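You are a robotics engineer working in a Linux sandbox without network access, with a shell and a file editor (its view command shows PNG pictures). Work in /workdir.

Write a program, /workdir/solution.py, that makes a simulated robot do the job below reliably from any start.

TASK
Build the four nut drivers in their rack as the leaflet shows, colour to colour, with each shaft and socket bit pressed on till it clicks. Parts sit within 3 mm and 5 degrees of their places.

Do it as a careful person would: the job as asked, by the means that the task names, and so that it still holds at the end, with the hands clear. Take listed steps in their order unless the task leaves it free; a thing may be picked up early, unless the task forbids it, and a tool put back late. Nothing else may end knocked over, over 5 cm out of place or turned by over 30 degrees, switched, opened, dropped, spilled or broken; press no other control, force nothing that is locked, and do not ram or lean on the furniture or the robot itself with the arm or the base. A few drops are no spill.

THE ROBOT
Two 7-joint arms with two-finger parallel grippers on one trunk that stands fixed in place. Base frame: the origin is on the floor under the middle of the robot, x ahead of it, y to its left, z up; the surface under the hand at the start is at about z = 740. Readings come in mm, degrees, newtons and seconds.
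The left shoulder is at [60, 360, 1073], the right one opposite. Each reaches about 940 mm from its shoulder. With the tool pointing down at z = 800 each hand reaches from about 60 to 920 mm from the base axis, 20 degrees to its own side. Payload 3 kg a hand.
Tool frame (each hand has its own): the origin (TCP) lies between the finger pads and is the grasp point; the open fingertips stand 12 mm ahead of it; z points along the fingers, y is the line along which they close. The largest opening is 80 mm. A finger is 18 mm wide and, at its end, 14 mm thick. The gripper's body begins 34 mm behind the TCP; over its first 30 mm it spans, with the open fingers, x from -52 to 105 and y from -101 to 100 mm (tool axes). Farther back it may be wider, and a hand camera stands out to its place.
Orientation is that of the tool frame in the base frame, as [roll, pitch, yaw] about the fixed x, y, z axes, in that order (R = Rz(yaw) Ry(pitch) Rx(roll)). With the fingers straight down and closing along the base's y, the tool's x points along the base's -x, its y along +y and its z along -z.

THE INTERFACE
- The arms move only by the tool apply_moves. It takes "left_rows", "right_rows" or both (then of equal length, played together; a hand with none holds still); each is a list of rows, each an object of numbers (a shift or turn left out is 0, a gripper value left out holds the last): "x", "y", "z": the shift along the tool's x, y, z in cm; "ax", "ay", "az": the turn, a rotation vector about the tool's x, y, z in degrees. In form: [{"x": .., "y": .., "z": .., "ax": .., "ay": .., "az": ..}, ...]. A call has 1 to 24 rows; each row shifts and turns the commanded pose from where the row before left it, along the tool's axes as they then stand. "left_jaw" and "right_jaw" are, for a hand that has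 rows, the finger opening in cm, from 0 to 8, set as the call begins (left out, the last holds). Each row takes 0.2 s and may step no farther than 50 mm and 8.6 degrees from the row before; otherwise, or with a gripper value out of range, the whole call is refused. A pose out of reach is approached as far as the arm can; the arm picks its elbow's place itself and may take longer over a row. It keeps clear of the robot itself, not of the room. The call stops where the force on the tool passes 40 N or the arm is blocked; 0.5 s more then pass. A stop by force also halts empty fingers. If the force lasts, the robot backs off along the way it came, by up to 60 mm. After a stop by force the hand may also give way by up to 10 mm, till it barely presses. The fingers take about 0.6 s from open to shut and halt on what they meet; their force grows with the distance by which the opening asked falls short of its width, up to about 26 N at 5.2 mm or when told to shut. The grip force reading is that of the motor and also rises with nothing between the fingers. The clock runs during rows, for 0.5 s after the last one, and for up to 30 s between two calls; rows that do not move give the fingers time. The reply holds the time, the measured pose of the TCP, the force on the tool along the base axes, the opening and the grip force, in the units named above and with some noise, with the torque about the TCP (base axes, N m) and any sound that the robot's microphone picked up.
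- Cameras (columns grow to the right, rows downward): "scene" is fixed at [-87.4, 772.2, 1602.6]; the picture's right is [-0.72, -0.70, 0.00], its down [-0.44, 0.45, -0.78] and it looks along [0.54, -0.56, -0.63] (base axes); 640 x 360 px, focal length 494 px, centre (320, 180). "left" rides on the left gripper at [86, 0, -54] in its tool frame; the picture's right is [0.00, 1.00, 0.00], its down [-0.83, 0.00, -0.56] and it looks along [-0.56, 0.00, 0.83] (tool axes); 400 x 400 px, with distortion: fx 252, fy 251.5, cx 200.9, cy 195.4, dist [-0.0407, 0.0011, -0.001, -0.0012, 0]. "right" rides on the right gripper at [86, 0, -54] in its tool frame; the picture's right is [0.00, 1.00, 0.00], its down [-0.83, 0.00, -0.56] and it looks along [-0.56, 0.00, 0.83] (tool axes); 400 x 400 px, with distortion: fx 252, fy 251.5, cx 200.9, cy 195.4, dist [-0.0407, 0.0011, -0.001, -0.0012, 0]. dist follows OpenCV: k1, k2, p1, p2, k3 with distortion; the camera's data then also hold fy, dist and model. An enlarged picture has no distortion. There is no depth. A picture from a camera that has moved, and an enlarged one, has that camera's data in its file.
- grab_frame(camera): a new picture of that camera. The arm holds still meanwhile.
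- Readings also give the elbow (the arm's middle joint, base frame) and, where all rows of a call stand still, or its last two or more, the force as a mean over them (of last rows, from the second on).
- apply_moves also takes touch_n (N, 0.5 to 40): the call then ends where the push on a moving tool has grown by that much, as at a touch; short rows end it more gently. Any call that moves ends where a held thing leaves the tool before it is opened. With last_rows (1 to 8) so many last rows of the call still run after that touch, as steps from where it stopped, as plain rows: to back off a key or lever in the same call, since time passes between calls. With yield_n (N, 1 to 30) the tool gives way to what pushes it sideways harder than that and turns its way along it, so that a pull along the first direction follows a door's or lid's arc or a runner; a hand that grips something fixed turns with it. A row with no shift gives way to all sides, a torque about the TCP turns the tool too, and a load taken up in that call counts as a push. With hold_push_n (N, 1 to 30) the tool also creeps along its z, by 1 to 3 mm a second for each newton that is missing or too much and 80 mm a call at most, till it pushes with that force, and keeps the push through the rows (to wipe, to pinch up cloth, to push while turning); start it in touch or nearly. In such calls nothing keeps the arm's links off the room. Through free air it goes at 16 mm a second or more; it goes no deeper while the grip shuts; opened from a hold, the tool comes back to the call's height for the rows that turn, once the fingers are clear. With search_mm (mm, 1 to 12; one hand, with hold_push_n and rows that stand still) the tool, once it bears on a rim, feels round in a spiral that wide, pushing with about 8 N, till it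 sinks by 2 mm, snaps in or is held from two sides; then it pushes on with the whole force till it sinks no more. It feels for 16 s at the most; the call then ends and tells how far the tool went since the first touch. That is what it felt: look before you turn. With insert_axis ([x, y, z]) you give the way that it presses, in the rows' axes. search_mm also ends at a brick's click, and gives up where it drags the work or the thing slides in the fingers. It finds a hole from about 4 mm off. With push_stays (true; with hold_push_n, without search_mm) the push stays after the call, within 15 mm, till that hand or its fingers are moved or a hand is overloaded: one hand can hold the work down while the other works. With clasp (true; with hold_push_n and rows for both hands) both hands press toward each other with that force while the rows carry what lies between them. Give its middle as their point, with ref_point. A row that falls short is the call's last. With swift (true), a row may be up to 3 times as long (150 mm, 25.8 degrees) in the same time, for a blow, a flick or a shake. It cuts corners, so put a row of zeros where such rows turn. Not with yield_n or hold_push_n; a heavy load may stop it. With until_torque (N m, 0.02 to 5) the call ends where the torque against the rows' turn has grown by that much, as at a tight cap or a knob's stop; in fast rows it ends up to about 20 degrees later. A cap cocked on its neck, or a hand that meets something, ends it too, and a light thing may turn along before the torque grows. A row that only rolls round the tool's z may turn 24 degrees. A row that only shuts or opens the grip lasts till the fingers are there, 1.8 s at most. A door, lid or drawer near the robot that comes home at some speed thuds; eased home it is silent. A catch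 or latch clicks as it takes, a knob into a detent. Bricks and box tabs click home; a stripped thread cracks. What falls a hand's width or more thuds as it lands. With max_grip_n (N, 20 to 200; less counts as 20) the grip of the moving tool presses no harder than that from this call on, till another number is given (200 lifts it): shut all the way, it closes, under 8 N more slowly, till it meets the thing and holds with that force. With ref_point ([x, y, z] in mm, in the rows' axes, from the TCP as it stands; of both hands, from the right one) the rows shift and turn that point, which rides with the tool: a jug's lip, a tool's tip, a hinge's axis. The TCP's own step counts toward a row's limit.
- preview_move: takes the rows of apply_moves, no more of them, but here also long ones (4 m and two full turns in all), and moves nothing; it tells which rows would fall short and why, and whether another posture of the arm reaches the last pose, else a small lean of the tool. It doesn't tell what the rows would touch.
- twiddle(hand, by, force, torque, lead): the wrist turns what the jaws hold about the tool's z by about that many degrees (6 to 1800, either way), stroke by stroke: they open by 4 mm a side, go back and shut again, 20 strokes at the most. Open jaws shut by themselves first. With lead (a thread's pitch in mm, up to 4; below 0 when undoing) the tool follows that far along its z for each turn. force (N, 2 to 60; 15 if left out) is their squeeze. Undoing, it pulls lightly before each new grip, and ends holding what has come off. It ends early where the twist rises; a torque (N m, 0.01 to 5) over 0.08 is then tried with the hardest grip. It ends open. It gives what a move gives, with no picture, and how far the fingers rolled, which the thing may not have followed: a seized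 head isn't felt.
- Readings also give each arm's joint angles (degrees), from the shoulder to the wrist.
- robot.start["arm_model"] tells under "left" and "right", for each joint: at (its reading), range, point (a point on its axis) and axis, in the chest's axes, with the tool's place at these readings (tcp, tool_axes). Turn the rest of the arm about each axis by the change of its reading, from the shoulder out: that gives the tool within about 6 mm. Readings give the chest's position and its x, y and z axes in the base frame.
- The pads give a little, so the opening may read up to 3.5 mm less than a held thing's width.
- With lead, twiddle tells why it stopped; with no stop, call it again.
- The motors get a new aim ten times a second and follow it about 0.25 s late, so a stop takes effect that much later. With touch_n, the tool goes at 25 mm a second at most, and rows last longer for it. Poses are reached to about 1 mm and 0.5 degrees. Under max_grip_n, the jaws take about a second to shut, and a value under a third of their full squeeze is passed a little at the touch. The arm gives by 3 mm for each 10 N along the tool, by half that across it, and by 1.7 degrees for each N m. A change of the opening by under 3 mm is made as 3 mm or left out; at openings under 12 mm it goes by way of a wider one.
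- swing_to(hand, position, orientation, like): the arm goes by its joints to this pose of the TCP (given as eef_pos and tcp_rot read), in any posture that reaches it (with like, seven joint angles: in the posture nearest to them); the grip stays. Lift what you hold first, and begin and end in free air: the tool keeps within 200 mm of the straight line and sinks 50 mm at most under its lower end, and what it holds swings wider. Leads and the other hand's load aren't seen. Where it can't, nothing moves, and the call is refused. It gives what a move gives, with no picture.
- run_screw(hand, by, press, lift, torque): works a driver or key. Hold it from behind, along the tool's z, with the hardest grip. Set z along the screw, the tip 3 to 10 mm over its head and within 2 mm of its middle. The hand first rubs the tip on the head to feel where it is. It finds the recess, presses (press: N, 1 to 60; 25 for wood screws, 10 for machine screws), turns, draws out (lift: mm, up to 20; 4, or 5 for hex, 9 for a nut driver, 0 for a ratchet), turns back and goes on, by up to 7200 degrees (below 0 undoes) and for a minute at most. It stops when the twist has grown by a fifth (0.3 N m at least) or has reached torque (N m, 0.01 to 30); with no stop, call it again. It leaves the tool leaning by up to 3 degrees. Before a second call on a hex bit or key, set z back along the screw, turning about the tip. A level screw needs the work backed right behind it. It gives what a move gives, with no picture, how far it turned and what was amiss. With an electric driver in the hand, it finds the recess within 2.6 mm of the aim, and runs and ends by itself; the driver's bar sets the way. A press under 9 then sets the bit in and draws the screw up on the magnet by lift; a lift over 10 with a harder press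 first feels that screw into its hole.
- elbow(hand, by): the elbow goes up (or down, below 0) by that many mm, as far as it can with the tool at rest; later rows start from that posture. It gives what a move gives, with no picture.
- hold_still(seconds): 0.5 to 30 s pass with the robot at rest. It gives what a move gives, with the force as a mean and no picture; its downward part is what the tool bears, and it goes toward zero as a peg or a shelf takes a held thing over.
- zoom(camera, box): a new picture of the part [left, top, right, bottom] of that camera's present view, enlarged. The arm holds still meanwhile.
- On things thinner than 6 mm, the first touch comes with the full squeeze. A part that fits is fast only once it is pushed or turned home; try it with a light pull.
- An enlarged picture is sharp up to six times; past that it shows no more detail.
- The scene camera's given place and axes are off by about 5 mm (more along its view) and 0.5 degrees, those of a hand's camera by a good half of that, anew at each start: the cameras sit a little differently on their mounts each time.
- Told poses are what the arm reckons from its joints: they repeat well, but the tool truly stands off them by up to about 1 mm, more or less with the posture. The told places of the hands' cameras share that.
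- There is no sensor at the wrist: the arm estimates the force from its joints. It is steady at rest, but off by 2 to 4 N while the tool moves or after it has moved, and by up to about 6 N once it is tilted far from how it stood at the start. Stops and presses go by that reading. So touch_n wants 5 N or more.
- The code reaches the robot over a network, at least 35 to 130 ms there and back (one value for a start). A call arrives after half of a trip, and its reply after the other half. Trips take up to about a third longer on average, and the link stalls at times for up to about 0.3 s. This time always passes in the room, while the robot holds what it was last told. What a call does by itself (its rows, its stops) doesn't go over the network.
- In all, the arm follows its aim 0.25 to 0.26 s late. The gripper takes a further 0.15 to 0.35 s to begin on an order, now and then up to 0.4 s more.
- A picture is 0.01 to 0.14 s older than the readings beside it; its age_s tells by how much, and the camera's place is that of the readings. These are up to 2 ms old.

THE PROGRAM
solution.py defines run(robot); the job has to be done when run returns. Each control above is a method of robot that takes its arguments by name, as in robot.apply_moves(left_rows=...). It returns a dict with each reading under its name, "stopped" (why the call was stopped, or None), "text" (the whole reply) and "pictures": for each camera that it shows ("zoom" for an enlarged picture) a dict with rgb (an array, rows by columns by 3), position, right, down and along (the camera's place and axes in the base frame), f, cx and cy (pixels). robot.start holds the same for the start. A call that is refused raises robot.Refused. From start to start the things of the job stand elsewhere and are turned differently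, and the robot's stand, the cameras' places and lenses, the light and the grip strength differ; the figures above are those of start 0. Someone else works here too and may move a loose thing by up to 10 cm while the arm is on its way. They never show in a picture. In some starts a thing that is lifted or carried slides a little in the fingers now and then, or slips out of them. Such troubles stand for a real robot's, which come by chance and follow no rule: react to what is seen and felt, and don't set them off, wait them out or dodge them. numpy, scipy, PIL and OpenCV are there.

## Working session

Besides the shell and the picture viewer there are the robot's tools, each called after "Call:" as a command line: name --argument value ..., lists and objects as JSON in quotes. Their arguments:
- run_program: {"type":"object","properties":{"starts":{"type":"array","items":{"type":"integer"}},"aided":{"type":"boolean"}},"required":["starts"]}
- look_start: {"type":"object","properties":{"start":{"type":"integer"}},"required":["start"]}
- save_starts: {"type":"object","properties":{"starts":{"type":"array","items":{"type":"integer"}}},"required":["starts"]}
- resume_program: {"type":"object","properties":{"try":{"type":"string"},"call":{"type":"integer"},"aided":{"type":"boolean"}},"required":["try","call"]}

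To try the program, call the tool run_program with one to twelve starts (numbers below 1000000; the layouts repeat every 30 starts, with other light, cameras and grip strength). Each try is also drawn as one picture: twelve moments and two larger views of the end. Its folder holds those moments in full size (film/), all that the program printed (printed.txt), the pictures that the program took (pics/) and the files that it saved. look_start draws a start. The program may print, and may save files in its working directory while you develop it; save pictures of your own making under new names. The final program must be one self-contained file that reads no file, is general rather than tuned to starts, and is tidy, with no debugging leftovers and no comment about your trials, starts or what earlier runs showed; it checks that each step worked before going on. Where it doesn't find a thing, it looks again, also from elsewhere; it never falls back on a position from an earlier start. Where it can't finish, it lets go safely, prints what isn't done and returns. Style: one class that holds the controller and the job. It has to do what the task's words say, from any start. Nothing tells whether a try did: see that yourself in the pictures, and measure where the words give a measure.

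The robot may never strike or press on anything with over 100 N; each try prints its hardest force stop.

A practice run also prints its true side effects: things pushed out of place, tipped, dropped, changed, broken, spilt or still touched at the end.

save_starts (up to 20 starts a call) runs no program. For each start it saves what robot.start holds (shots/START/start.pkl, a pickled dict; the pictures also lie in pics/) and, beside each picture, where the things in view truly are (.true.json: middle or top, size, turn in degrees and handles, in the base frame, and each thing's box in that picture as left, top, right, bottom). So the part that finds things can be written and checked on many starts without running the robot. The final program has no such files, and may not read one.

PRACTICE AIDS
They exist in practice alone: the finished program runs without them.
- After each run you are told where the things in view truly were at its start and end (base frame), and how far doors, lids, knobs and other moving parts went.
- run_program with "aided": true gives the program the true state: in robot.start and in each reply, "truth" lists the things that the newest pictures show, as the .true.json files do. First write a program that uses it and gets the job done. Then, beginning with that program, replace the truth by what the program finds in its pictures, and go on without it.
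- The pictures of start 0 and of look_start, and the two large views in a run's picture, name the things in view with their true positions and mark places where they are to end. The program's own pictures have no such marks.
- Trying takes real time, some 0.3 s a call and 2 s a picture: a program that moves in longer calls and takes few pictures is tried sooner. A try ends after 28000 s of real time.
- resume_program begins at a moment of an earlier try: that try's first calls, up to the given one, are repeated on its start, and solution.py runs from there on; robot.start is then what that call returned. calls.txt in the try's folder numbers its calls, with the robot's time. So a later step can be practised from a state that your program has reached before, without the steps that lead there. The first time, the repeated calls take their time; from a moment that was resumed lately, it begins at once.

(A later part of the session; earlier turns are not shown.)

```bash
cd /workdir; export OMP_NUM_THREADS=1; python vt.py 35.161 53-63; cat src/b_vision.py
```

```text
# ---------------------------------------------------------------- pictures

def project(view, points):
    local = (points - view.eye) @ view.axes.T
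    return view.f * local[..., :2] / np.maximum(local[..., 2:], 1) + view.centre


def rays(view, pixels):
    flat = (np.asarray(pixels, float) - view.centre) / view.f
    return unit(np.concatenate([flat, np.ones_like(flat[..., :1])], -1) @ view.axes)


def in_picture(pixels, rim=3):
    return ((pixels > rim) & (pixels < 399 - rim)).all(-1)


def sample(image, pixels):
    flat = pixels.reshape(len(pixels), -1, 2).astype(np.float32)
    values = cv2.remap(image, flat, None, cv2.INTER_LINEAR, borderMode=cv2.BORDER_REPLICATE)
    return values.reshape(pixels.shape[:-1] + image.shape[2:])


def channel(view, name):
    """How strongly each pixel has one of the four colours or is pale like paper (0 to 1), or how dark it is."""
    if name not in view.channels:
        r, g, b = cv2.split(cv2.GaussianBlur(view.rgb, (0, 0), .7))
        total = r + g + b + (40 if name == 'red' else 15)
        u, v = (r - g) / total, (b - g) / total
        value = {'red': lambda: np.minimum(u + v - .03, u - .05) / .33,
                 'yellow': lambda: np.minimum(-v - .08 - .25 * u, 3 * u + .15) / .22,
                 'green': lambda: np.minimum(.08 - u, .06 - 2 * v) / .3,
                 'blue': lambda: (v - .35 * u + .12) / .3,
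                 'pale': lambda: np.minimum(1 - abs(u) / .15, total / 300),
                 'dark': lambda: 1 - np.log(total / 15) / 4}[name]()
        view.channels[name] = 4 * value if name == 'dark' else np.clip(value, 0, 1)
    return view.channels[name]


def tinted(view, colour, faint=False):
    """Which pixels have a colour, clearly or even faintly. Grey lies partway between the wood and blue or green."""
    return (channel(view, colour) > {'blue': .65, 'green': .55}.get(colour, .4) * (1 - .35 * faint)).astype(np.uint8)


def cast(shape, eye, directions):
    """Follows rays from an eye to a turned part (in its own frame): the distance, and whether the spot is coloured."""
    s0, s1, r0 = shape[:-1, 0], shape[1:, 0], shape[:-1, 1]
    slope = (shape[1:, 1] - r0) / (s1 - s0)
    rise, radius = directions[:, 2:], r0 + slope * (eye[2] - s0)
    a = (directions[:, :2] ** 2).sum(1, keepdims=True) - (slope * rise) ** 2
    b = directions[:, :2] @ eye[:2, None] - slope * rise * radius
    square = b * b - a * (eye[:2] @ eye[:2] - radius ** 2)
    t = (-b + np.sqrt(np.maximum(square, 0)) * np.array([-1, 1])[:, None, None]) / np.where(abs(a) < 1e-12, 1e-12, a)
    height = eye[2] + t * rise
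    t = np.where((square > 0) & (height >= s0) & (height <= s1) & (t > 0), t, np.inf).min(0)
    return t.min(1), np.isfinite(t.min(1)) & (shape[t.argmin(1), 2] > 0)


def hidden(view, points):
    """Whether one of the view's screens (the hands, the rack, the stand) stands before each point, or round it."""
    middles, halves, axes = view.screens[:, 0], view.screens[:, 1], view.screens[:, 2:]
    eye = np.einsum('nij,nj->ni', axes, view.eye - middles)
    step = np.einsum('nij,pj->pni', axes, points - view.eye) + 1e-9
    t0, t1 = (-halves - eye) / step, (halves - eye) / step
    enter, leave = np.minimum(t0, t1).max(2), np.maximum(t0, t1).min(2)
    return ((enter < leave) & (enter < 1) & (leave > 0)).any(1)


def turned_outline(shape, eye):
    """Where a turned part's colour ends as seen from the eye: points, normals that point out of the colour,
    and how far inside that edge is expected to show, since gloss washes the colour out along the flanks."""
    points, tangents, inset = [], [], []
    reach, bearing = np.hypot(eye[0], eye[1]), np.arctan2(eye[1], eye[0])
    for i, (s0, r0, coloured) in enumerate(shape[:-1]):
        if r0 > 0 and (coloured or shape[i - 1, 2]):
            ring = circle(int(5 * r0) + 12)
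            points.append(ring * r0 + s0 * EZ)
            tangents.append(np.cross(EZ, ring))
            inset += [0] * len(ring)
        s1, r1 = shape[i + 1, :2]
        slope = (r1 - r0) / (s1 - s0)
        cosine = (r0 + slope * (eye[2] - s0)) / max(reach, 1e-6)
        if coloured and s1 - s0 > 1 and abs(cosine) < 1:
            heights = np.arange(s0 + .5, s1, 1.)[:, None]
            for flank in bearing + np.arccos(cosine) * np.array([-1, 1]):
                out = np.array([np.cos(flank), np.sin(flank), 0])
                points.append(out * (r0 + slope * (heights - s0)) + heights * EZ)
                tangents.append(np.tile(EZ + slope * out, (len(heights), 1)))
                inset += [.025 * r0] * len(heights)
    points = np.vstack(points)
    normals = unit(np.cross(np.vstack(tangents), points - eye))
    _, coloured = cast(shape, eye, unit(np.vstack([points + .06 * normals, points - .06 * normals]) - eye))
    ahead, behind = coloured.reshape(2, -1)
    keep = ahead != behind
    return points[keep], np.where(behind[:, None], normals, -normals)[keep], np.array(inset)[keep]


def drawn_outline(points, tangents, outward, eye):
    normals = unit(np.cross(tangents, points - eye))
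    return points, normals * np.sign((normals * outward).sum(1, keepdims=True)), np.zeros(len(points))


def rims(middles, radius, eye):
    """The outline of level circles."""
    ring = np.tile(circle(36), (len(middles), 1))
    return drawn_outline(np.repeat(np.reshape(middles, (-1, 3)), 36, 0) + radius * ring, np.cross(EZ, ring), ring, eye)


def strokes(lines, eye):
    """The outline of straight edges, each given as (from, to, the direction that leaves the dark side)."""
    lines = np.array(lines, float)
    share = np.linspace(.15, .85, 10)[:, None]
    points = np.vstack([a + (b - a) * share for a, b, _ in lines])
    return drawn_outline(points, np.repeat(lines[:, 1] - lines[:, 0], 10, 0), np.repeat(lines[:, 2], 10, 0), eye)


def outline(thing, view, others=()):
    """The edges that a thing should show in a view: points and normals in the base frame, pixels and pixel normals,
    insets, and which of them are bare: rims of steel, that may be lighter or darker than what lies beside them."""
    eye = to_local(thing.pose, view.eye)
    if thing.kind == 'rack':
        edges = rims([(0, y, RACK_TOP) for y in thing.holes], HOLE_RADIUS, eye)
    else:
        edges = strokes(thing.lines, eye) if thing.kind == 'lines' else turned_outline(thing.shape, eye)
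    faces = [end * EZ for end, out in ((0, -1), (25, 1)) if thing.kind == 'bit' and out * unit(eye - end * EZ)[2] > .72]
    points, normals, inset = map(np.concatenate, zip(edges, rims(faces, BIT_RADIUS.get(thing.colour, 0) - .5, eye)))
    bare = np.arange(len(points)) >= len(edges[0])
    points, normals = to_world(thing.pose, points), normals @ thing.pose[1].T
    pixels = project(view, points)
    keep = in_picture(pixels)
    if thing.kind != 'lines':
        keep &= ~hidden(view, points)
    for other in others:
        if other is not thing and other.shape is not None:
            for side in (-1.5, 1.5):
                sight = (points + side * normals - view.eye) @ other.pose[1]
                distance, coloured = cast(other.shape, to_local(other.pose, view.eye), unit(sight))
                keep &= (distance > np.linalg.norm(sight, axis=1)) & (bare | ~coloured | (other.colour != thing.colour))
    return points[keep], normals[keep], pixels[keep], unit(normals[keep] @ view.axes[:2].T), inset[keep], bare[keep]


def scale(view, point):
    """Pixels for each mm at a point."""
    return view.f / max((point - view.eye) @ view.axes[2], 10)


def slide(thing, view, reach, others=(), ways=None):
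    """Shifts a thing along the given ways, or else across the line of sight, to where its outline fits best."""
    points, normals, _, across, inset, bare = outline(thing, view, others)
    if len(points) < 12:
        return np.zeros(3)
    every = len(points) // 90 + 1
    points, across, bare = (points - normals * inset[:, None])[::every], across[::every], bare[::every]
    k = scale(view, points.mean(0))
    ways = frame(points.mean(0) - view.eye, view.axes[1]).T[:2] if ways is None else np.atleast_2d(ways)
    step = max(1., min(.5 * k, reach * k / 10), reach * k / 30 * (len(ways) - 1))
    ticks = np.arange(-int(reach * k / step), int(reach * k / step) + 1) * step / k
    shifts = np.column_stack(grid(*[ticks] * len(ways))) @ ways
    pixels, gap = project(view, points + shifts[:, None]), (step + 1) * across
    images = [cv2.GaussianBlur(channel(view, name), (0, 0), step / 2) for name in (thing.colour, 'dark')]
    coloured, shaded = (sample(image, pixels - gap) - sample(image, pixels + gap) for image in images)
    merit = (np.clip(np.where(bare, abs(shaded) / 2, coloured), -.6, .6) * in_picture(pixels)).mean(1)
    shift = shifts[(merit - .03 * (shifts ** 2).sum(1) / reach ** 2).argmax()]
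    thing.pose = shifted(thing.pose, shift)
    return shift


def align(view, thing, reach, others):
    """Shifts a view so that it shows a thing where that is taken to be: the two arms do not quite agree on places."""
    shift = slide(thing, view, reach, others)
    thing.pose, view.eye, view.doubt = shifted(thing.pose, -shift), view.eye - shift, 2


def find_edges(view, name, pixels, across, bare, reach):
    """For each pixel, how far along its normal the channel drops most steeply, and by how much."""
    n = int(reach) + 4
    ticks = np.arange(-n, n + 1.)
    line = pixels[:, None] + ticks[:, None] * across[:, None]
    sideways = across[:, None, ::-1] * (1.5, -1.5)
    kernel = np.array([[.25, .4, .35, 0, -.35, -.4, -.25]], np.float32)
    strips = (sum(sample(channel(view, which), line + k * sideways) for k in (-1, 0, 1)) for which in (name, 'dark'))
    coloured, shaded = (cv2.filter2D(strip / 3, -1, kernel) for strip in strips)
    drop, ticks = np.where(bare[:, None], np.tanh(abs(shaded)) / 2, coloured)[:, 3:-3], ticks[3:-3]
    best = (drop * np.exp(-.5 * (ticks / reach) ** 2))[:, 1:-1].argmax(1) + 1
    before, peak, after = (drop[np.arange(len(drop)), best + k] for k in (-1, 0, 1))
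    bend = np.minimum(before - 2 * peak + after, -1e-4)
    return ticks[best] + np.clip(.5 * (before - after) / bend, -1, 1), peak


def fit(things, views, others=()):
    """Moves the things, within their doubts, till their outlines lie on the edges in the views.

    Each view may shift as a whole by its own doubt, so things seen together are placed well relative to each other.
    Sets each thing's pose and, for each view, its match: the share of its outline that was found."""
    n, everything = len(things), list(things) + list(others)
    eyes = [view.eye for view in views]
    gloss = 6 * n + 3 * len(views)
    state = np.zeros(gloss + n * len(views))
    prior = np.eye(len(state))
    for i, thing in enumerate(things):
        axes, place, lean = thing.doubt
        prior[6 * i:6 * i + 3, 6 * i:6 * i + 3] = axes / np.square(place) @ axes.T
        prior[6 * i + 3:6 * i + 6, 6 * i + 3:6 * i + 6] = axes / np.radians(lean) ** 2 @ axes.T
    prior[6 * n:gloss, 6 * n:gloss] = np.diag(np.repeat([view.doubt ** -2. for view in views], 3))
    starts = [thing.pose for thing in things]
    pivots = [middle(thing) for thing in things]
    for reach in (2, 2, 1.2, .8, .5, .5, .35, .35):
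        normal, pull = prior.copy(), -prior @ state
        for (i, thing), (j, view) in itertools.product(enumerate(things), enumerate(views)):
            thing.match = thing.match if j else [0.] * len(views)
            points, normals, pixels, across, inset, bare = outline(thing, view, everything)
            if len(points) < 12:
                thing.match[j] = None
                continue
            k = scale(view, points.mean(0))
            offset, drop = find_edges(view, thing.colour, pixels, across, bare, max(3., reach * k))
            distance = np.linalg.norm(points - view.eye, axis=1)
            miss = (rays(view, pixels + offset[:, None] * across) * normals).sum(1) * distance
            miss += inset * (1 + state[gloss + j * n + i])
            noise = .06 + .4 / k
            weight = np.clip(drop / .3, 0, 1) ** 2 / (1 + (miss / max(noise, reach / 2.5)) ** 2) ** 2 / (6 * noise ** 2)
            rows = np.zeros((len(points), len(state)))
            rows[:, 6 * i:6 * i + 3] = normals
            rows[:, 6 * i + 3:6 * i + 6] = np.cross(points - pivots[i] - state[6 * i:6 * i + 3], normals)
            rows[:, 6 * n + 3 * j:6 * n + 3 * j + 3] = -normals
            rows[:, gloss + j * n + i] = -inset
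            normal += rows.T * weight @ rows
            pull += rows.T @ (weight * miss)
            filled = np.mean(bare | (sample(channel(view, thing.colour), pixels - max(3., 1.2 * k) * across) > .25))
            thing.match[j] = min(1, 2 * filled) * np.mean((drop > .1) * np.exp(-.5 * (miss / (2.5 * noise)) ** 2))
        state += np.linalg.solve(normal, pull)
        for i, thing in enumerate(things):
            R = Rotation.from_rotvec(state[6 * i + 3:6 * i + 6]).as_matrix() @ starts[i][1]
            thing.pose = pivots[i] + state[6 * i:6 * i + 3] - R @ thing.pivot, R
        for j, view in enumerate(views):
            view.eye = eyes[j] + state[6 * n + 3 * j:6 * n + 3 * j + 3]
    for view, eye in zip(views, eyes):
        view.fitted_eye, view.eye = view.eye, eye


def model(kind, colour, pose=None, doubt=None, **more):
    """A thing to fit. Its doubt is (axes, mm along each, degrees about each)."""
    shape = None if kind in ('rack', 'lines') else profile(kind, colour)
    more.setdefault('pivot', EZ * (SIZES[kind].middle if kind in SIZES else 90 if kind == 'driver' else 0))
    return SimpleNamespace(kind=kind, colour=colour, pose=pose, doubt=doubt, shape=shape, match=[], **more)


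def middle(thing):
    return to_world(thing.pose, thing.pivot)


def thickness(part):
    return 2 * part.shape[:, 1].max()


def ends(thing):
    return to_world(thing.pose, np.outer(thing.shape[[0, -1], 0], EZ))


def posed(thing, at, axis):
    """The pose that puts the middle of a part at a point, with its z along the axis."""
    R = frame(axis, np.cross(axis, EZ) + .01 * EY)
    return at - R @ thing.pivot, R


def quality(thing):
    """The mean match over the views that could show a thing."""
    return np.mean([match for match in thing.match if match is not None] or [0.])


def marks_at_top(part, views):
    """How much more a part's surface changes where its top has marks than it does as near the other end."""
    size, changes, ring = SIZES[part.kind], np.zeros(2), circle(36)
    heights = np.linspace(*{'shaft': (78, 91), 'bit': (-1.2, 1.5)}[part.kind], 8)[:, None, None]
    radius = .9 * np.interp(2 * size.middle - heights.min(), *part.shape[:, :2].T)
    for view in views:
        facing = ring[ring @ unit(to_local(part.pose, view.eye) - part.pivot) > .45]
        strips = [to_world(part.pose, radius * facing + h * EZ) for h in (heights, 2 * size.middle - heights)]
        if len(facing) and all(in_picture(project(view, s)).all() and hidden(view, s.reshape(-1, 3)).mean() < .2
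                               for s in strips):
            light = np.log(cv2.GaussianBlur(view.rgb, (0, 0), .8) + 15)
            changes += [abs(np.diff(sample(light, project(view, s)), axis=0)).mean() for s in strips]
    return (changes[0] - changes[1]) / (changes.sum() + 1e-6)


def neck_at_top(handle, views):
    """By how many mm a handle's colour is narrower where its neck should be than it is as near the other end."""
    heights, radii = np.reshape(grid((74, 75, 76, 77, 78, 8, 7, 6, 5, 4), np.arange(-15.75, 16, .5)), (2, 2, -1, 1))
    widths = []
    for view in views:
        points = to_world(handle.pose, heights * EZ + radii * unit(np.cross(EZ, to_local(handle.pose, view.eye))))
        pixels = project(view, points)
        shown = (in_picture(pixels) & ~hidden(view, points.reshape(-1, 3)).reshape(2, -1)).all(0)
        values = sample(channel(view, handle.colour), pixels)
        full = np.minimum(1, values / (np.percentile(values, 70, axis=1, keepdims=True) * .6 + .01))
        widths.append(32 * (full * shown).mean(1))
    return np.diff(np.mean(widths, 0))[0]


def lay_out(marks, views, near, spans):
    """The level pose within spans (x, y, yaw) of a point that best fits marks (channel, points, weight) to views."""
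    best = np.array([*near[:2], 0.])
    for spans, steps in ((spans, (7, 7, 3)), ((8, 8, 4), (1.5, 1.5, .5))):
        xs, ys, yaws = (value + step * np.arange(-(span // step), span // step + 1)
                        for value, span, step in zip(best, spans, steps))
        x, y = grid(xs, ys)
        places = np.column_stack([x, y, np.full(len(x), near[2])])[:, None]
        merit = np.zeros((len(yaws), len(x)))
        for (i, yaw), view, (name, points, weight) in itertools.product(enumerate(yaws), views, marks):
            pixels = project(view, places + np.array(points) @ turn(EZ, yaw).T)
            merit[i] += weight * (sample(channel(view, name), pixels) * in_picture(pixels)).mean(1)
        i, k = np.unravel_index(merit.argmax(), merit.shape)
        best = np.array([x[k], y[k], yaws[i]])
    return (places[k, 0], turn(EZ, yaws[i])), merit.max()


def covered(points, views, colour):
    """Whether a colour fills the surroundings of each point in every view that shows it, and in one at least."""
    shares = []
    for view in views:
        pixels = project(view, points[:, None] + np.column_stack(grid((-13, -4, 4, 13), (-13, -4, 4, 13), [0])))
        shown = in_picture(pixels).all(1) & ~hidden(view, points)
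        shares.append(np.where(shown, sample(tinted(view, colour), pixels).mean(1), np.nan))
    return (np.fmin.reduce(shares) > .35) & (np.fmax.reduce(shares) > .6)


def blobs(view, mask, known):
    """The patches of a mask outside the known solids: each with its line of sight, long axis and angular size."""
    signs = np.column_stack(grid(*[(-1, 1)] * 3))
    for solid in known:
        corners = solid[0] + signs * solid[1] @ solid[2:]
        if ((corners - view.eye) @ view.axes[2]).min() > 10:
            cv2.fillConvexPoly(mask, cv2.convexHull(project(view, corners).round().astype(np.int32)), 0)
    gap = int(3 * scale(view, view.eye + 250 * view.axes[2])) | 1
    count, labels = cv2.connectedComponents(cv2.morphologyEx(mask, cv2.MORPH_CLOSE, np.ones((gap, gap), np.uint8)))
    found = []
    for k in range(1, count):
        pixels = np.argwhere(labels == k)[:, ::-1]
        if len(pixels) > 8:
            spread, axes = np.linalg.eigh(np.cov(pixels.T))
            sight = rays(view, pixels.mean(0) + np.outer([0, 1], axes[:, 1]))
            shrink = (sight[0] @ view.axes[2]) ** 1.5 / view.f
            found.append(SimpleNamespace(eye=view.eye, sight=sight[0], along=unit(sight[1] - sight[0]),
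                                         size=np.sqrt(12 * abs(spread)) * shrink))
    return found


def at_height(blob, z):
    return blob.eye + blob.sight * (z - blob.eye[2]) / min(blob.sight[2], -.05)


def crossing(points, directions):
    """The point nearest to some lines."""
    across = np.eye(3) - directions[:, :, None] * directions[:, None]
    return np.linalg.solve(across.sum(0), np.einsum('nij,nj->i', across, points))


def triangulate(thing, views, others):
    """Finds a roughly placed thing in each of several views by itself, then fits it to them all."""
    start, sights = thing.pose, []
    for view in views:
        thing.pose, view.doubt = start, .8
        slide(thing, view, 10, others)
        sights.append(unit(middle(thing) - view.eye))
    thing.pose = shifted(thing.pose, crossing(np.array([view.eye for view in views]), np.array(sights)) - middle(thing))
    fit([thing], views, others)


def squareness(bit, view, height):
    """How much more the edges on one end face of a bit run like a square's than like a hexagon's."""
    radius = BIT_RADIUS[bit.colour]
    x, y = np.meshgrid(*[np.arange(-radius, radius, .2)] * 2)
    face = sample(channel(view, 'dark'), project(view, to_world(bit.pose, np.stack([x, y, 0 * x + height], -1))))
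    along_y, along_x = np.gradient(cv2.GaussianBlur(face, (0, 0), 1.2))
    slopes = (along_x + 1j * along_y)[np.hypot(x, y) < radius - 1.5]
    weight = np.minimum(abs(slopes), np.percentile(abs(slopes), 90)) ** 2 + 1e-12
    square, hexagon = (abs(weight @ np.exp(1j * corners * np.angle(slopes))) for corners in (4, 6))
    return (square - hexagon) / weight.sum()Traceback (most recent call last):
  File "/workdir/vt.py", line 37, in <module>
    run=sys.argv[1]; cols=int(sys.argv[2]); ns=[]
                          ~~~^^^^^^^^^^^^^
ValueError: invalid literal for int() with base 10: '53-63'
```

```bash
cd /workdir; cat src/f_find.py
```

```text
    # ------------------------------------------------------------ finding things

    def find_board(self):
        """Finds the board by the pattern of its handles and shafts; returns the views."""
        marks, views = [], []
        for colour in COLOURS:
            y = CRADLE_Y[colour]
            on = [(x, y + dy, 13) for x in (-10, 25, 60) for dy in (-8, 8)]
            off = [(x, y + dy, 13) for x in (-10, 60) for dy in (-22, 22)] + [(-28, y, 13), (88, y, 13)]
            marks += [(colour, on, 1), (colour, off, -1), (colour, [(-80, STAND_Y[colour], z) for z in (45, 60)], .4)]
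        for x, y in ((600, 170), (750, 280), (450, 280)):
            for hand, side in SIDE.items():
                views.append(self.glance(self.look_at(np.array([x, y * side, TABLE]), 480, hand=hand)))
            self.board, merit = lay_out(marks, views, (560, 0, BOARD_TOP), (240, 280, 36))
            self.log('board', self.board, merit)
            if merit > 2:
                return views
        self.board = None
        raise Setback('the board is not to be seen')

    @staticmethod
    def place_rack(views, near):
        """The rack's rough pose, by its colour patches and dark holes, and how well it shows there."""
        marks = []
        for colour, y in HOLE_Y.items():
            marks += [(colour, [(x, y + dy, z) for x, z in ((-32, 3), (-26, 3), (-21, 15)) for dy in (-13, 0, 13)], 1),
                      (colour, [(-29, y - 26, 3), (-29, y + 26, 3), (-44, y, 3), (-21, y, 34)], -1),
                      ('dark', [(0, y, RACK_TOP)], .3), ('dark', [(0, y + dy, RACK_TOP) for dy in (-22, 22)], -.3)]
        return lay_out(marks, views, near, (110, 110, 36))

    def find_rack(self):
        """Places the rack by the handles in it and its empty holes; returns a view of its surroundings."""
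        for distance in (300, 390):
            hand, before = self.look_at(self.rack[0], distance), self.rack
            view = self.glance(hand)
            pose, merit = self.place_rack([view], self.rack[0])
            self.move_rack(pose)
            corners = to_world(pose, [(0, y, z) for y in (-96, 96) for z in (46, 105)])
            close, pairs = self.close_up(hand, corners, 25), []
            for colour, y in HOLE_Y.items():
                thing = model('rack', 'dark', pose, holes=[y], pivot=np.array([0, y, RACK_TOP]))
                if self.parts['handle', colour].state == 'seated':
                    thing = self.parts['handle', colour]
                if self.refit(thing, close, 10):
                    pairs.append((y * EY, middle(thing)))
            self.move_rack(aligned(pairs) if len(pairs) > 1 else pose if merit > 2.5 else before)
            self.log('rack', self.rack, pose, len(pairs), merit)
            if len(pairs) > 1 or merit > 2.5:
                return view
        raise Setback('the rack is not to be seen')

    def move_rack(self, pose):
        self.rack = pose
        for part in self.parts.values():
            if part.state == 'seated':
                self.mark_seated(part)

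    def find_clutter(self, views):
        """Notes the leaflet behind the board, and any large coloured thing beside it, as solids."""
        lean = turn(EY, 26)
        marks = [('pale', [lean @ (0, y, 6) for y in range(-200, 201, 25)], 1),
                 ('pale', [(-7, y, 0) for y in range(-200, 201, 25)], -1),
                 ('pale', [lean @ (0, y, z) for y in (-203, 203) for z in (10, 30, 50)], .5),
                 ('pale', [lean @ (0, y, z) for y in (-218, 218) for z in (10, 30, 50)], -.5)]
        foot = lay_out(marks, views, to_world(self.board, (220, 0, TABLE - BOARD_TOP)), (100, 220, 30))[0]
        self.log('leaflet', foot)
        self.clutter = np.concatenate([solids((foot[0], foot[1] @ lean), [((-1, -218, -5), (10, 218, 305))]),
                                       solids(foot, [((60, -218, 0), (200, 218, 120))])])
        x, y, z = grid(range(-200, 421, 20), range(-640, 641, 20), (-4, 20, 45))
        cells = to_world(self.board, np.column_stack([x, y, z]))
        for colour, side in itertools.product(COLOURS, SIDE.values()):
            full = (side * y > 335) & covered(cells, views, colour).reshape(-1, 3).cumprod(1, dtype=bool).ravel()
            for row, level in set(zip(y[full], z[full])):
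                xs = x[full & (y == row) & (z == level)]
                box = (xs.min() - 14, row - 14, -9), (xs.max() + 14, row + 14, level + 22)
                self.clutter = np.concatenate([self.clutter, solids(self.board, [box])])

    def survey(self):
        """Finds everything on the table. Each shaft is looked for in its stand later on, just before it is taken."""
        for hand in SIDE:
            self.jaws(hand, 80)
            self.move(hand, shifted(self.aim[hand], EZ * max(0, 1080 - self.aim[hand][0][2])))
        views = self.find_board()
        self.rack = self.place_rack(views, to_world(self.board, (45, 0, 0)))[0]
        self.find_clutter(views)
        pairs = []
        for hand, side in SIDE.items():
            self.park(OTHER[hand])
            self.calibrate(hand)
            self.look_at(to_world(self.board, (20, 230 * side, 0)), 330, lambda sight: -6 * sight[:, 0], hand)
            views.append(self.glance(hand))
            places = {colour: np.array([25, y, 13]) for colour, y in CRADLE_Y.items() if y * side > 0}
            close = self.close_up(hand, to_world(self.board, list(places.values())), 60)
            for colour, place in places.items():
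                handle = self.parts['handle', colour]
                handle.pose = posed(handle, to_world(self.board, place), self.board[1][:, 0])
                if self.refit(handle, close, 12):
                    handle.state = 'loose'
                    pairs.append((place, middle(handle)))
        if len(pairs) > 2:
            self.board = aligned(pairs)
        for colour, y in STAND_Y.items():
            shaft = self.parts['shaft', colour]
            shaft.pose, shaft.state = (to_world(self.board, (-80, y, 3)), self.board[1]), 'loose'
        views.append(self.find_rack())
        self.find_clutter(views)
        for part in self.parts.values():
            if part.state == 'unseen':
                self.attempt(self.search, part, views[::-1])

    def refit(self, part, view, reach):
        """Places a part that rests at a known height by one view; tells whether it is there."""
        before = part.pose
        slide(part, view, reach, ways=LEVEL)
        part.doubt = np.eye(3), (2, 2, .3), (.7, .7, 6)
        fit([part], [view], self.standing())
        self.log('refit', part, before)
        if quality(part) < .5:
            part.pose = before
        return quality(part) >= .5

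    def standing(self, but=None):
        return [part for part in self.parts.values() if part.state in ('loose', 'seated') and part is not but]

    def mark_seated(self, part):
        part.pose, part.state = (self.seat(part), self.rack[1]), 'seated'

    def sits(self, part, hands):
        """Whether a part shows to one of the hands' cameras in its place, and not just standing on the rim."""
        others, seat, size = self.standing(part), self.seat(part), SIZES[part.kind]
        doubt = np.eye(3), (2, 2, 2), (2, 2, .1)
        for hand in hands:
            view = self.close_up(hand, seat + np.outer([0, size.length + size.depth / 2], EZ), 20)
            guesses = [model(part.kind, part.colour, (seat + up * EZ, self.rack[1]), doubt) for up in (0, size.depth)]
            for guess in guesses:
                slide(guess, view, 9, others)
                fit([guess], [view], others)
            guess = max(guesses, key=quality)
            self.log('sits', guess, guess.pose[0] - seat, [quality(g) for g in guesses])
            if quality(guess) > .5 and np.linalg.norm(guess.pose[0] - seat) < 7.5:
                return True
        return False

    def inspect(self, parts):
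        """Looks at the rack from its front, and if need be from aslant; returns the parts that are not in place."""
        for heading in (0, 40):
            if parts:
                target = to_world(self.rack, (0, np.mean([HOLE_Y[part.colour] for part in parts]), 110))
                along = turn(EZ, heading) @ self.rack[1][:, 0]
                hand = self.look_at(target, 300, lambda sight: 20 * sight @ along, elevations=(35, 45, 55))
                parts = [part for part in parts if not self.sits(part, [hand])]
        return parts

    def strays(self, view, part):
        """The patches of a part's colour that nothing known accounts for; in a second search, faint ones too."""
        grown, y = np.array([-3, 3])[:, None], HOLE_Y[part.colour]
        alike = [other for other in self.standing() if other.colour == part.colour]
        known = [solids(other.pose, bounds(other.shape) + grown) for other in alike]
        patches = solids(self.rack, [((-39, y - 20, 2), (-20, y + 20, 4)), ((-22, y - 20, 3), (-20, y + 20, 27))])
        mask = tinted(view, part.colour, faint=part.searches == 2)
        return blobs(view, mask, np.concatenate(known + [patches, self.clutter]))

    def fixtures(self):
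        return np.concatenate([self.ground(), solids(self.board, [STAND]), solids(self.rack, RACK)])

    def floor(self, point):
        """The height of what a thing at a point would rest on."""
        fixed = self.fixtures()
        over = (abs(np.einsum('nij,nj->ni', fixed[:, 2:4], point - fixed[:, 0])) < fixed[:, 1, :2]).all(1)
        return tops(fixed)[over & (tops(fixed) < point[2])].max(initial=TABLE)

    def may_rest(self, part):
        """Whether a part can be where it is thought to be, not sunk in wood; a steep one may stand in a hole."""
        steep, low = abs(part.pose[1][2, 2]) > .7, to_local(self.rack, min(ends(part), key=EZ.dot))
        wood = self.ground() if steep else self.fixtures()
        if all(np.hypot(low[0], low[1] - y) > 12 for y in HOLE_Y.values()):
            wood = np.concatenate([wood, solids(self.rack, RACK)])
        return clearance(rods(*ends(part), 1)[None], wood)[0] > -2.5

    def on_seat(self, part):
        return np.linalg.norm((part.pose[0] - self.seat(part))[:2]) < 5 and part.pose[1][2, 2] > .98

    def search(self, part, views=()):
        """Looks for a part in the given views, round where it was last, then all over; each time from other sides."""
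        last = self.board[0] if part.pose is None else middle(part) * (1, 1, 0) + BOARD_TOP * EZ
        if part.pose is not None and np.linalg.norm((last - self.seat(part))[:2]) < 30 and not self.inspect([part]):
            self.mark_seated(part)
            part.state = 'seated' if part.home else 'loose'
            return
        places = to_world(self.board, np.column_stack(grid((-100, 130), (-110, 110, -330, 330, -560, 560), [0])))
        places = sorted(places, key=lambda place: np.linalg.norm(place - last))
        part.searches += 1
        tried = []

        def scan(place, aside):
            inward = turn(EZ, aside + (0, 0, 50, -50)[part.searches]) @ unit((self.rack[0] - place) * (1, .3, 0))
            self.follow_up(part, self.glance(self.look_at(place, 300, lambda sight: 12 * sight @ inward)), tried)

        for view in views:
            if part.state == 'unseen':
                self.follow_up(part, view, tried)
        for look in [(last, 0), (last, 80), (last, -80)] + [(place, 0) for place in places]:
            if part.state == 'unseen':
                self.attempt(scan, *look)
        if part.state == 'unseen':
            raise Setback('it is nowhere to be seen')

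    def follow_up(self, part, view, tried):
        """Takes a closer look at the patches in a view that may be a part, at each spot twice at most."""
        usual, likely = {'handle': (26, 70), 'shaft': (12, 28), 'bit': (13, 16)}[part.kind], []
        for blob in self.strays(view, part):
            spot = at_height(blob, LYING)
            size = blob.size * np.linalg.norm(spot - blob.eye)
            on_table = np.linalg.norm(spot - self.board[0]) < 700 and to_local(self.board, spot)[0] > -240
            if on_table and .2 * usual[0] < size[0] < 2.2 * usual[0] and .3 * usual[1] < size[1] < 2.2 * usual[1]:
                likely.append((abs(np.log(size / usual)).sum(), spot, blob))
        self.log('strays', part, [r[:2] for r in likely])
        for _, spot, blob in sorted(likely, key=lambda entry: entry[0])[:3]:
            if part.state == 'unseen' and sum(np.linalg.norm(spot - old) < 20 for old in tried) < 2:
                tried.append(spot)
                self.attempt(self.identify, part, blob)

    def identify(self, part, blob, level=LYING):
        """Looks at a patch of a missing part's colour from up to three sides, to tell what it is and how it lies.

        If the patch turns out to be far above the level, the looks begin anew at its height."""
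        views, seen, sights, hand = [], [], [], None
        spot = at_height(blob, level)
        size = blob.size * np.linalg.norm(spot - blob.eye)

        def liking(sight):
            """First from where the patch was seen, then from other sides."""
            if not sights:
                return 6 * sight @ blob.sight
            return np.min([np.minimum(angle(sight, old), 45) / 2 for old in sights], 0) + sight[:, 0]

        def unlikeness(other):
            return (abs(np.log(other.size.prod() * np.sum((spot - other.eye) ** 2) / size.prod()))
                    + np.linalg.norm(np.cross(spot - other.eye, other.sight)) / 20)

        for _ in range(3):
            hand = self.look_at(spot, 190, liking, hand, (55, 47, 63))
            latest = seen[-1] if seen else blob
            view = self.close_up(hand, [at_height(latest, level + z) for z in (-17, 53)], 24 + .8 * size[1])
            sights.append(unit(spot - view.eye))
            found = [b for b in self.strays(view, part) if b.size[0] * np.linalg.norm(spot - view.eye) > 2.5]
            if found:
                views.append(view)
                seen.append(min(found, key=unlikeness))
                spot = at_height(seen[-1], level)
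            if found and len(seen) > 1:
                centre = crossing(np.array([b.eye for b in seen]), np.array([b.sight for b in seen]))
                if level == LYING and 45 < centre[2] - level < 110:
                    return self.identify(part, seen[-1], centre[2])
                if self.recognise(part.colour, views, seen, centre):
                    return
            if not seen:
                return

    def recognise(self, colour, views, seen, centre):
        """Notes which part a patch seen in several views is, and how it lies; tells whether that is clear."""
        planes = [np.cross(b.sight, b.along) for b in seen]
        axes = [unit(np.cross(*planes[-2:])), EZ, *turn(EZ, range(0, 180, 30)) @ unit(np.cross(planes[-1], EZ))]
        long = max(b.size[1] * np.linalg.norm(centre - b.eye) for b in seen)
        guesses = []
        for kind in KINDS:
            if self.parts[kind, colour].state in ('unseen', 'loose') and (long > 24 if kind == 'handle' else long < 45):
                for axis in axes + [-axis for axis in axes[:3] if kind == 'handle']:
                    guess = model(kind, colour, None, (np.eye(3), (5, 5, 5), (20, 20, 20)))
                    guess.pose = posed(guess, centre, axis)
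                    triangulate(guess, views, self.standing(self.parts[kind, colour]))
                    guesses.append(guess)
        if not guesses:
            return False
        necks = [np.clip(neck_at_top(guess, views), -2, 0) if guess.kind == 'handle' else 0 for guess in guesses]
        best = guesses[np.argmax([quality(guess) + .05 * neck for guess, neck in zip(guesses, necks)])]
        self.log('identify', best, [(g.kind[0], round(quality(g), 2)) for g in sorted(guesses, key=quality)[-4:]], (neck_at_top if best.kind == 'handle' else marks_at_top)(best, views))
        part, at, axis, enough = self.parts[best.kind, colour], middle(best), best.pose[1][:, 2], .6
        floor, size = self.floor(at), SIZES[best.kind]
        if best.kind != 'handle' and marks_at_top(best, views) < 0:
            axis = -axis
        if abs(at[2] - floor - thickness(best) / 2) < 4.5 and abs(axis[2]) < .14:
            at, axis, enough = np.array([*at[:2], floor + thickness(best) / 2]), unit(axis * (1, 1, 0)), .5
            best.doubt = np.eye(3), (2, 2, .05), (.1, .1, 5)
        elif abs(at[2] - floor - size.length / 2) < 9 and abs(axis[2]) > .97:
            if best.kind == 'bit':
                best.pose = np.array([*at[:2], floor]), np.eye(3)
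                axis = -EZ * np.sign(sum(squareness(best, view, 25) for view in views))
            rise = size.middle if axis[2] > 0 else size.length - size.middle
            at, axis = np.array([*at[:2], floor + rise]), EZ * np.sign(axis[2])
            best.doubt, enough = (np.eye(3), (2, 2, .05), (.1, .1, .1)), .4
        best.pose = posed(best, at, axis)
        fit([best], views, self.standing(part))
        self.log('found' if quality(best) > enough else 'unclear', best)
        if not self.may_rest(best):
            return False
        if quality(best) > enough:
            part.pose, part.state, part.searches = posed(part, middle(best), best.pose[1][:, 2]), 'loose', 0
            if self.on_seat(part) and part.home:
                self.mark_seated(part)
        return quality(best) > enough
```

```bash
cd /workdir; sed -n 250,345p src/g_job.py; cat src/a_geom.py | sed -n 1,120p
```

```text
            worth = merit
            for poses in (backed(start, HOVER), shifted(touch, push)):
                worth = self.ease(hand, poses, worth, np.concatenate([room, self.parked(OTHER[hand])]), 200)
            options.append((worth.max(), hand, worth.argmax()))
        worth, hand, k = max(options)
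        return (hand, some(touch, k), along[k], push[k]) if np.isfinite(worth) else None

    def shove(self, part):
        """Pushes a part that cannot be gripped into the open, with shut fingers."""
        plan, before = abs(part.pose[1][2, 2]) < .5 and self.plan_shove(part), middle(part)
        if not plan:
            part.state, part.refusals = 'unseen', part.refusals + 1
            self.mistrust(before)
            raise Setback('no hand gets at it')
        hand, touch, along, push = plan
        self.log('shove', part, plan)
        self.park(OTHER[hand])
        self.travel(hand, backed(shifted(touch, -12 * along), HOVER))
        self.confirm(part, hand)
        if np.linalg.norm(middle(part) - before) < 6:
            touch = shifted(touch, middle(part) - before)
            self.jaws(hand, 0)
            self.settle(hand, backed(shifted(touch, -12 * along), 30))
            self.reach_for(hand, shifted(touch, -12 * along))
            part.pose, part.state = shifted(part.pose, push), 'unseen'
            self.drive(hand, touch, shifted(touch, push), step=4, touch_n=10)
            self.say(hand, 'shoved')
            self.move(hand, shifted(self.aim[hand], -5 * unit(push)))
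            self.draw_back(hand, HOVER)

    # ------------------------------------------------------------ from hand to hand

    def meeting(self, giver, opening):
        """The best poses for a hand to hold out its part to the other: low, near, and back from the table's edges."""
        part, grip = self.held[giver].part, self.held[giver].grip
        x, y, z, heading, pitch = grid(range(-130, 71, 50), range(-360, 361, 60), (135, 160, 190, 230, 270, 310),
                                       (90, 70, 50), (88, 75, 60))
        R = turn(EZ, -SIDE[giver] * heading) @ turn(EY, -pitch) @ DOWN
        poses = to_world(self.board, np.column_stack([x, y, z])), R
        goal = self.seat(part) if part.kind == 'handle' else self.porch(part)
        detour = sum(np.linalg.norm((poses[0] - end)[:, :2], axis=1) for end in (self.pose(giver)[0], goal))
        ahead, beside, _ = to_local(self.rack, poses[0]).T
        over_rack = (ahead > np.where(abs(beside) < 170, -70, -20)) * (part.kind != 'handle')
        liking = -(z + np.maximum(0, -x) + np.maximum(0, y - 120)) / 25 - detour / 100 - 5 * over_rack
        room, merits = np.concatenate([self.ground(), self.things()]), []
        for side in (1, -1):
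            take = SIZES[part.kind].top_grip * EZ, frame(-EZ, side * np.cross(EZ, grip[1][1]))
            takes = compose(compose(poses, grip), take)
            gaps = np.minimum(clearance(self.hand_solids(giver, poses), room),
                              clearance(solids(takes, gripper_boxes(opening)), room))
            merit = liking - angle(takes[1][..., 2], -EZ) / 15 + gaps / 10
            merit = self.ease(giver, poses, np.where(gaps > 25, merit, -np.inf), room, 1200)
            merits.append(self.ease(OTHER[giver], takes, merit, room, 300))
        merit, result = np.max(merits, 0), np.full(len(x), -np.inf)
        for k in ranked(merit, 40):
            way = merit[k] > result.max() and self.route(giver, some(poses, k))
            if way:
                corners = np.array([self.pose(giver)[0], way[0][0], way[1][0], poses[0][k]])
                higher, nearer = corners[:, 2].max() - corners[3, 2], corners[[0, 3], 0].min() - corners[:, 0].min()
                result[k] = merit[k] - (higher + nearer) / 25
        self.log('meeting', best_of(poses, result)[:1], result.max())
        return best_of(poses, result)

    def check_grip(self, hand):
        """Looks how far a held part has slid along its own axis; returns the view."""
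        pose, hold = self.pose(hand), self.held[hand]
        part = hold.part
        part.pose = compose(pose, hold.grip)
        view, axis, merits = self.close_up(hand, ends(part), 22), part.pose[1][:, 2], {}
        for by in (-6, 0, 6) if part.kind == 'bit' else range(-24, 13, 6):
            guess = model(part.kind, part.colour, shifted(part.pose, by * axis), (pose[1], (1.5, .4, 1.5), (.3, 1, .3)))
            slide(guess, view, 3, self.standing(), axis)
            fit([guess], [view], self.standing())
            merits[quality(guess) + .08 * (by == 0)] = (middle(guess) - middle(part)) @ axis if by else 0
        self.log('slid', part, merits[max(merits)], max(merits))
        part.pose = shifted(part.pose, merits[max(merits)] * axis)
        hold.grip = compose(inverse(pose), part.pose)
        return view

    def look_at_offer(self, giver):
        """Places a held part by both cameras, as the other hand has to reckon with it."""
        pose, hold = self.pose(giver), self.held[giver]
        part = hold.part
        views = [self.check_grip(giver), self.close_up(OTHER[giver], ends(part), 18)]
        told = views[1].eye
        align(views[1], part, 6, self.standing())
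        part.doubt = pose[1], (2, .6, 2), (.5, 4, .5)
        fit([part], views, self.standing())
        self.log('offered', part, compose(inverse(pose), part.pose)[0] - hold.grip[0], compose(inverse(pose), part.pose)[1][:, 2], views[1].fitted_eye - told)
        if quality(part) < .25:
            raise self.lost_chance(giver, 'it does not show between the fingers')
        hold.grip = compose(inverse(pose), part.pose)
        part.pose = shifted(part.pose, told - views[1].fitted_eye)

    def hand_over(self, giver):
        """Passes a part to the other hand, which takes it by its top; returns that hand."""
"""Builds the four nut drivers in their rack: handles, then shafts, then socket bits.

Lengths are in mm, angles in degrees, forces in N. A pose is a pair (position, rotation matrix), or a stack of such.
A part's own z runs from its base, the end that goes in first (butt, round pin, square hole), to its top.
"""
import itertools
from types import SimpleNamespace

import cv2
import numpy as np
from scipy.optimize import least_squares
from scipy.spatial.transform import Rotation

EX, EY, EZ = np.eye(3)
LEVEL = EX, EY
SIDE = {'left': 1, 'right': -1}
OTHER = {'left': 'right', 'right': 'left'}
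COLOURS = ('yellow', 'green', 'red', 'blue')
KINDS = ('handle', 'shaft', 'bit')

# The kit. Places are given from the middle of the board's top, or from the middle of the rack's foot.
TABLE, BOARD_TOP, LYING = 740, 749, 757  # the last is about the height of a lying part's axis
BOARD = (-120, -315, -9), (120, 315, 0)
STAND = (-94, 38, 0), (-66, 232, 35)
RACK = ((-22, -128, 0), (22, 128, 46)), ((-42, -140, 0), (42, 140, 4.5))
PEG_Y = -60, -110, -160, -210
CRADLE_Y = {'red': -275, 'yellow': 210, 'green': -210, 'blue': 275}
STAND_Y = {'red': 160, 'yellow': 60, 'green': 210, 'blue': 110}
HOLE_Y = {'red': 96, 'yellow': 32, 'green': -32, 'blue': -96}
HOLE_RADIUS, HOLE_FLOOR, RACK_TOP = 13.8, 13, 46
BIT_RADIUS = {'red': 6.1, 'yellow': 6.85, 'green': 7.65, 'blue': 9.1}

HOVER = 45  # how far a hand stays back from a grasp before and after it
USUAL_PITCHES = range(-36, 37, 12)  # how far the fingers may lean in their own plane to grip a part
ALL_PITCHES = sorted({*range(-36, 37, 4), *range(-84, 85, 12)})
TRUNK = 205  # how far elbow and wrist have to stay from the trunk's axis
GIVE = .45  # how far an arm gives for each N that it pushes with

# Heights along each kind of part: its length, the middle of its colour, how far it goes in, and its base's height in
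# a finished driver; where it is gripped from the top, from the side with the top left free, and just to be moved.
SIZES = {'handle': SimpleNamespace(length=92, middle=41, depth=33, base=0,
                                   top_grip=81, side_grips=(55, 45, 35, 25), any_grips=(46, 34, 58, 20, 80)),
         'shaft': SimpleNamespace(length=96, middle=47, depth=32, base=60,
                                  top_grip=64, side_grips=(39, 32), any_grips=(47, 39, 55, 31, 63, 85)),
         'bit': SimpleNamespace(length=25, middle=11, depth=8, base=148,
                                top_grip=25, side_grips=(1.3,), any_grips=(12.5, 6.5, 18.5, 1.5, 23.5))}


# ---------------------------------------------------------------- geometry

def unit(v):
    v = np.asarray(v, float)
    return v / np.maximum(np.linalg.norm(v, axis=-1, keepdims=True), 1e-12)


def turn(axis, degrees):
    return Rotation.from_rotvec(unit(axis) * np.asarray(degrees, float)[..., None], degrees=True).as_matrix()


def rotvec(R):
    return Rotation.from_matrix(R).as_rotvec(degrees=True)


def angle(a, b):
    return np.degrees(np.arccos(np.clip((unit(a) * unit(b)).sum(-1), -1, 1)))


def frame(z, y):
    """The rotation with the given z axis and a y axis as near to y as can be."""
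    z = unit(z)
    x = unit(np.cross(y + 1e-6 * np.roll(y, 1, -1), z))
    return np.stack(np.broadcast_arrays(x, np.cross(z, x), z), -1)


def compose(a, b):
    return a[0] + (a[1] @ b[0][..., None])[..., 0], a[1] @ b[1]


def inverse(a):
    R = a[1].swapaxes(-1, -2)
    return -(R @ a[0][..., None])[..., 0], R


def shifted(pose, by):
    return pose[0] + by, pose[1]


def backed(pose, by):
    """A tool pose drawn back along its fingers."""
    return shifted(pose, -by * pose[1][..., 2])


def apart(a, b, mm=2, degrees=1):
    return np.linalg.norm(a[0] - b[0]) > mm or np.linalg.norm(rotvec(a[1].T @ b[1])) > degrees


def some(poses, which):
    return poses[0][which], poses[1][which]


def ranked(merit, most):
    """The indices of the best merits, without those that are -inf."""
    return np.argsort(-merit)[:min(most, np.isfinite(merit).sum())]


def best_of(poses, merit):
    return [some(poses, k) for k in ranked(merit, 10)]


def to_world(pose, points):
    return np.asarray(points, float) @ pose[1].T + pose[0]


def to_local(pose, points):
    return (np.asarray(points, float) - pose[0]) @ pose[1]


def aligned(pairs):
    """The pose on the board's top that best takes the first point of each pair to the second."""
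    own, seen = (np.array(points) * (1, 1, 0) for points in zip(*pairs))
```

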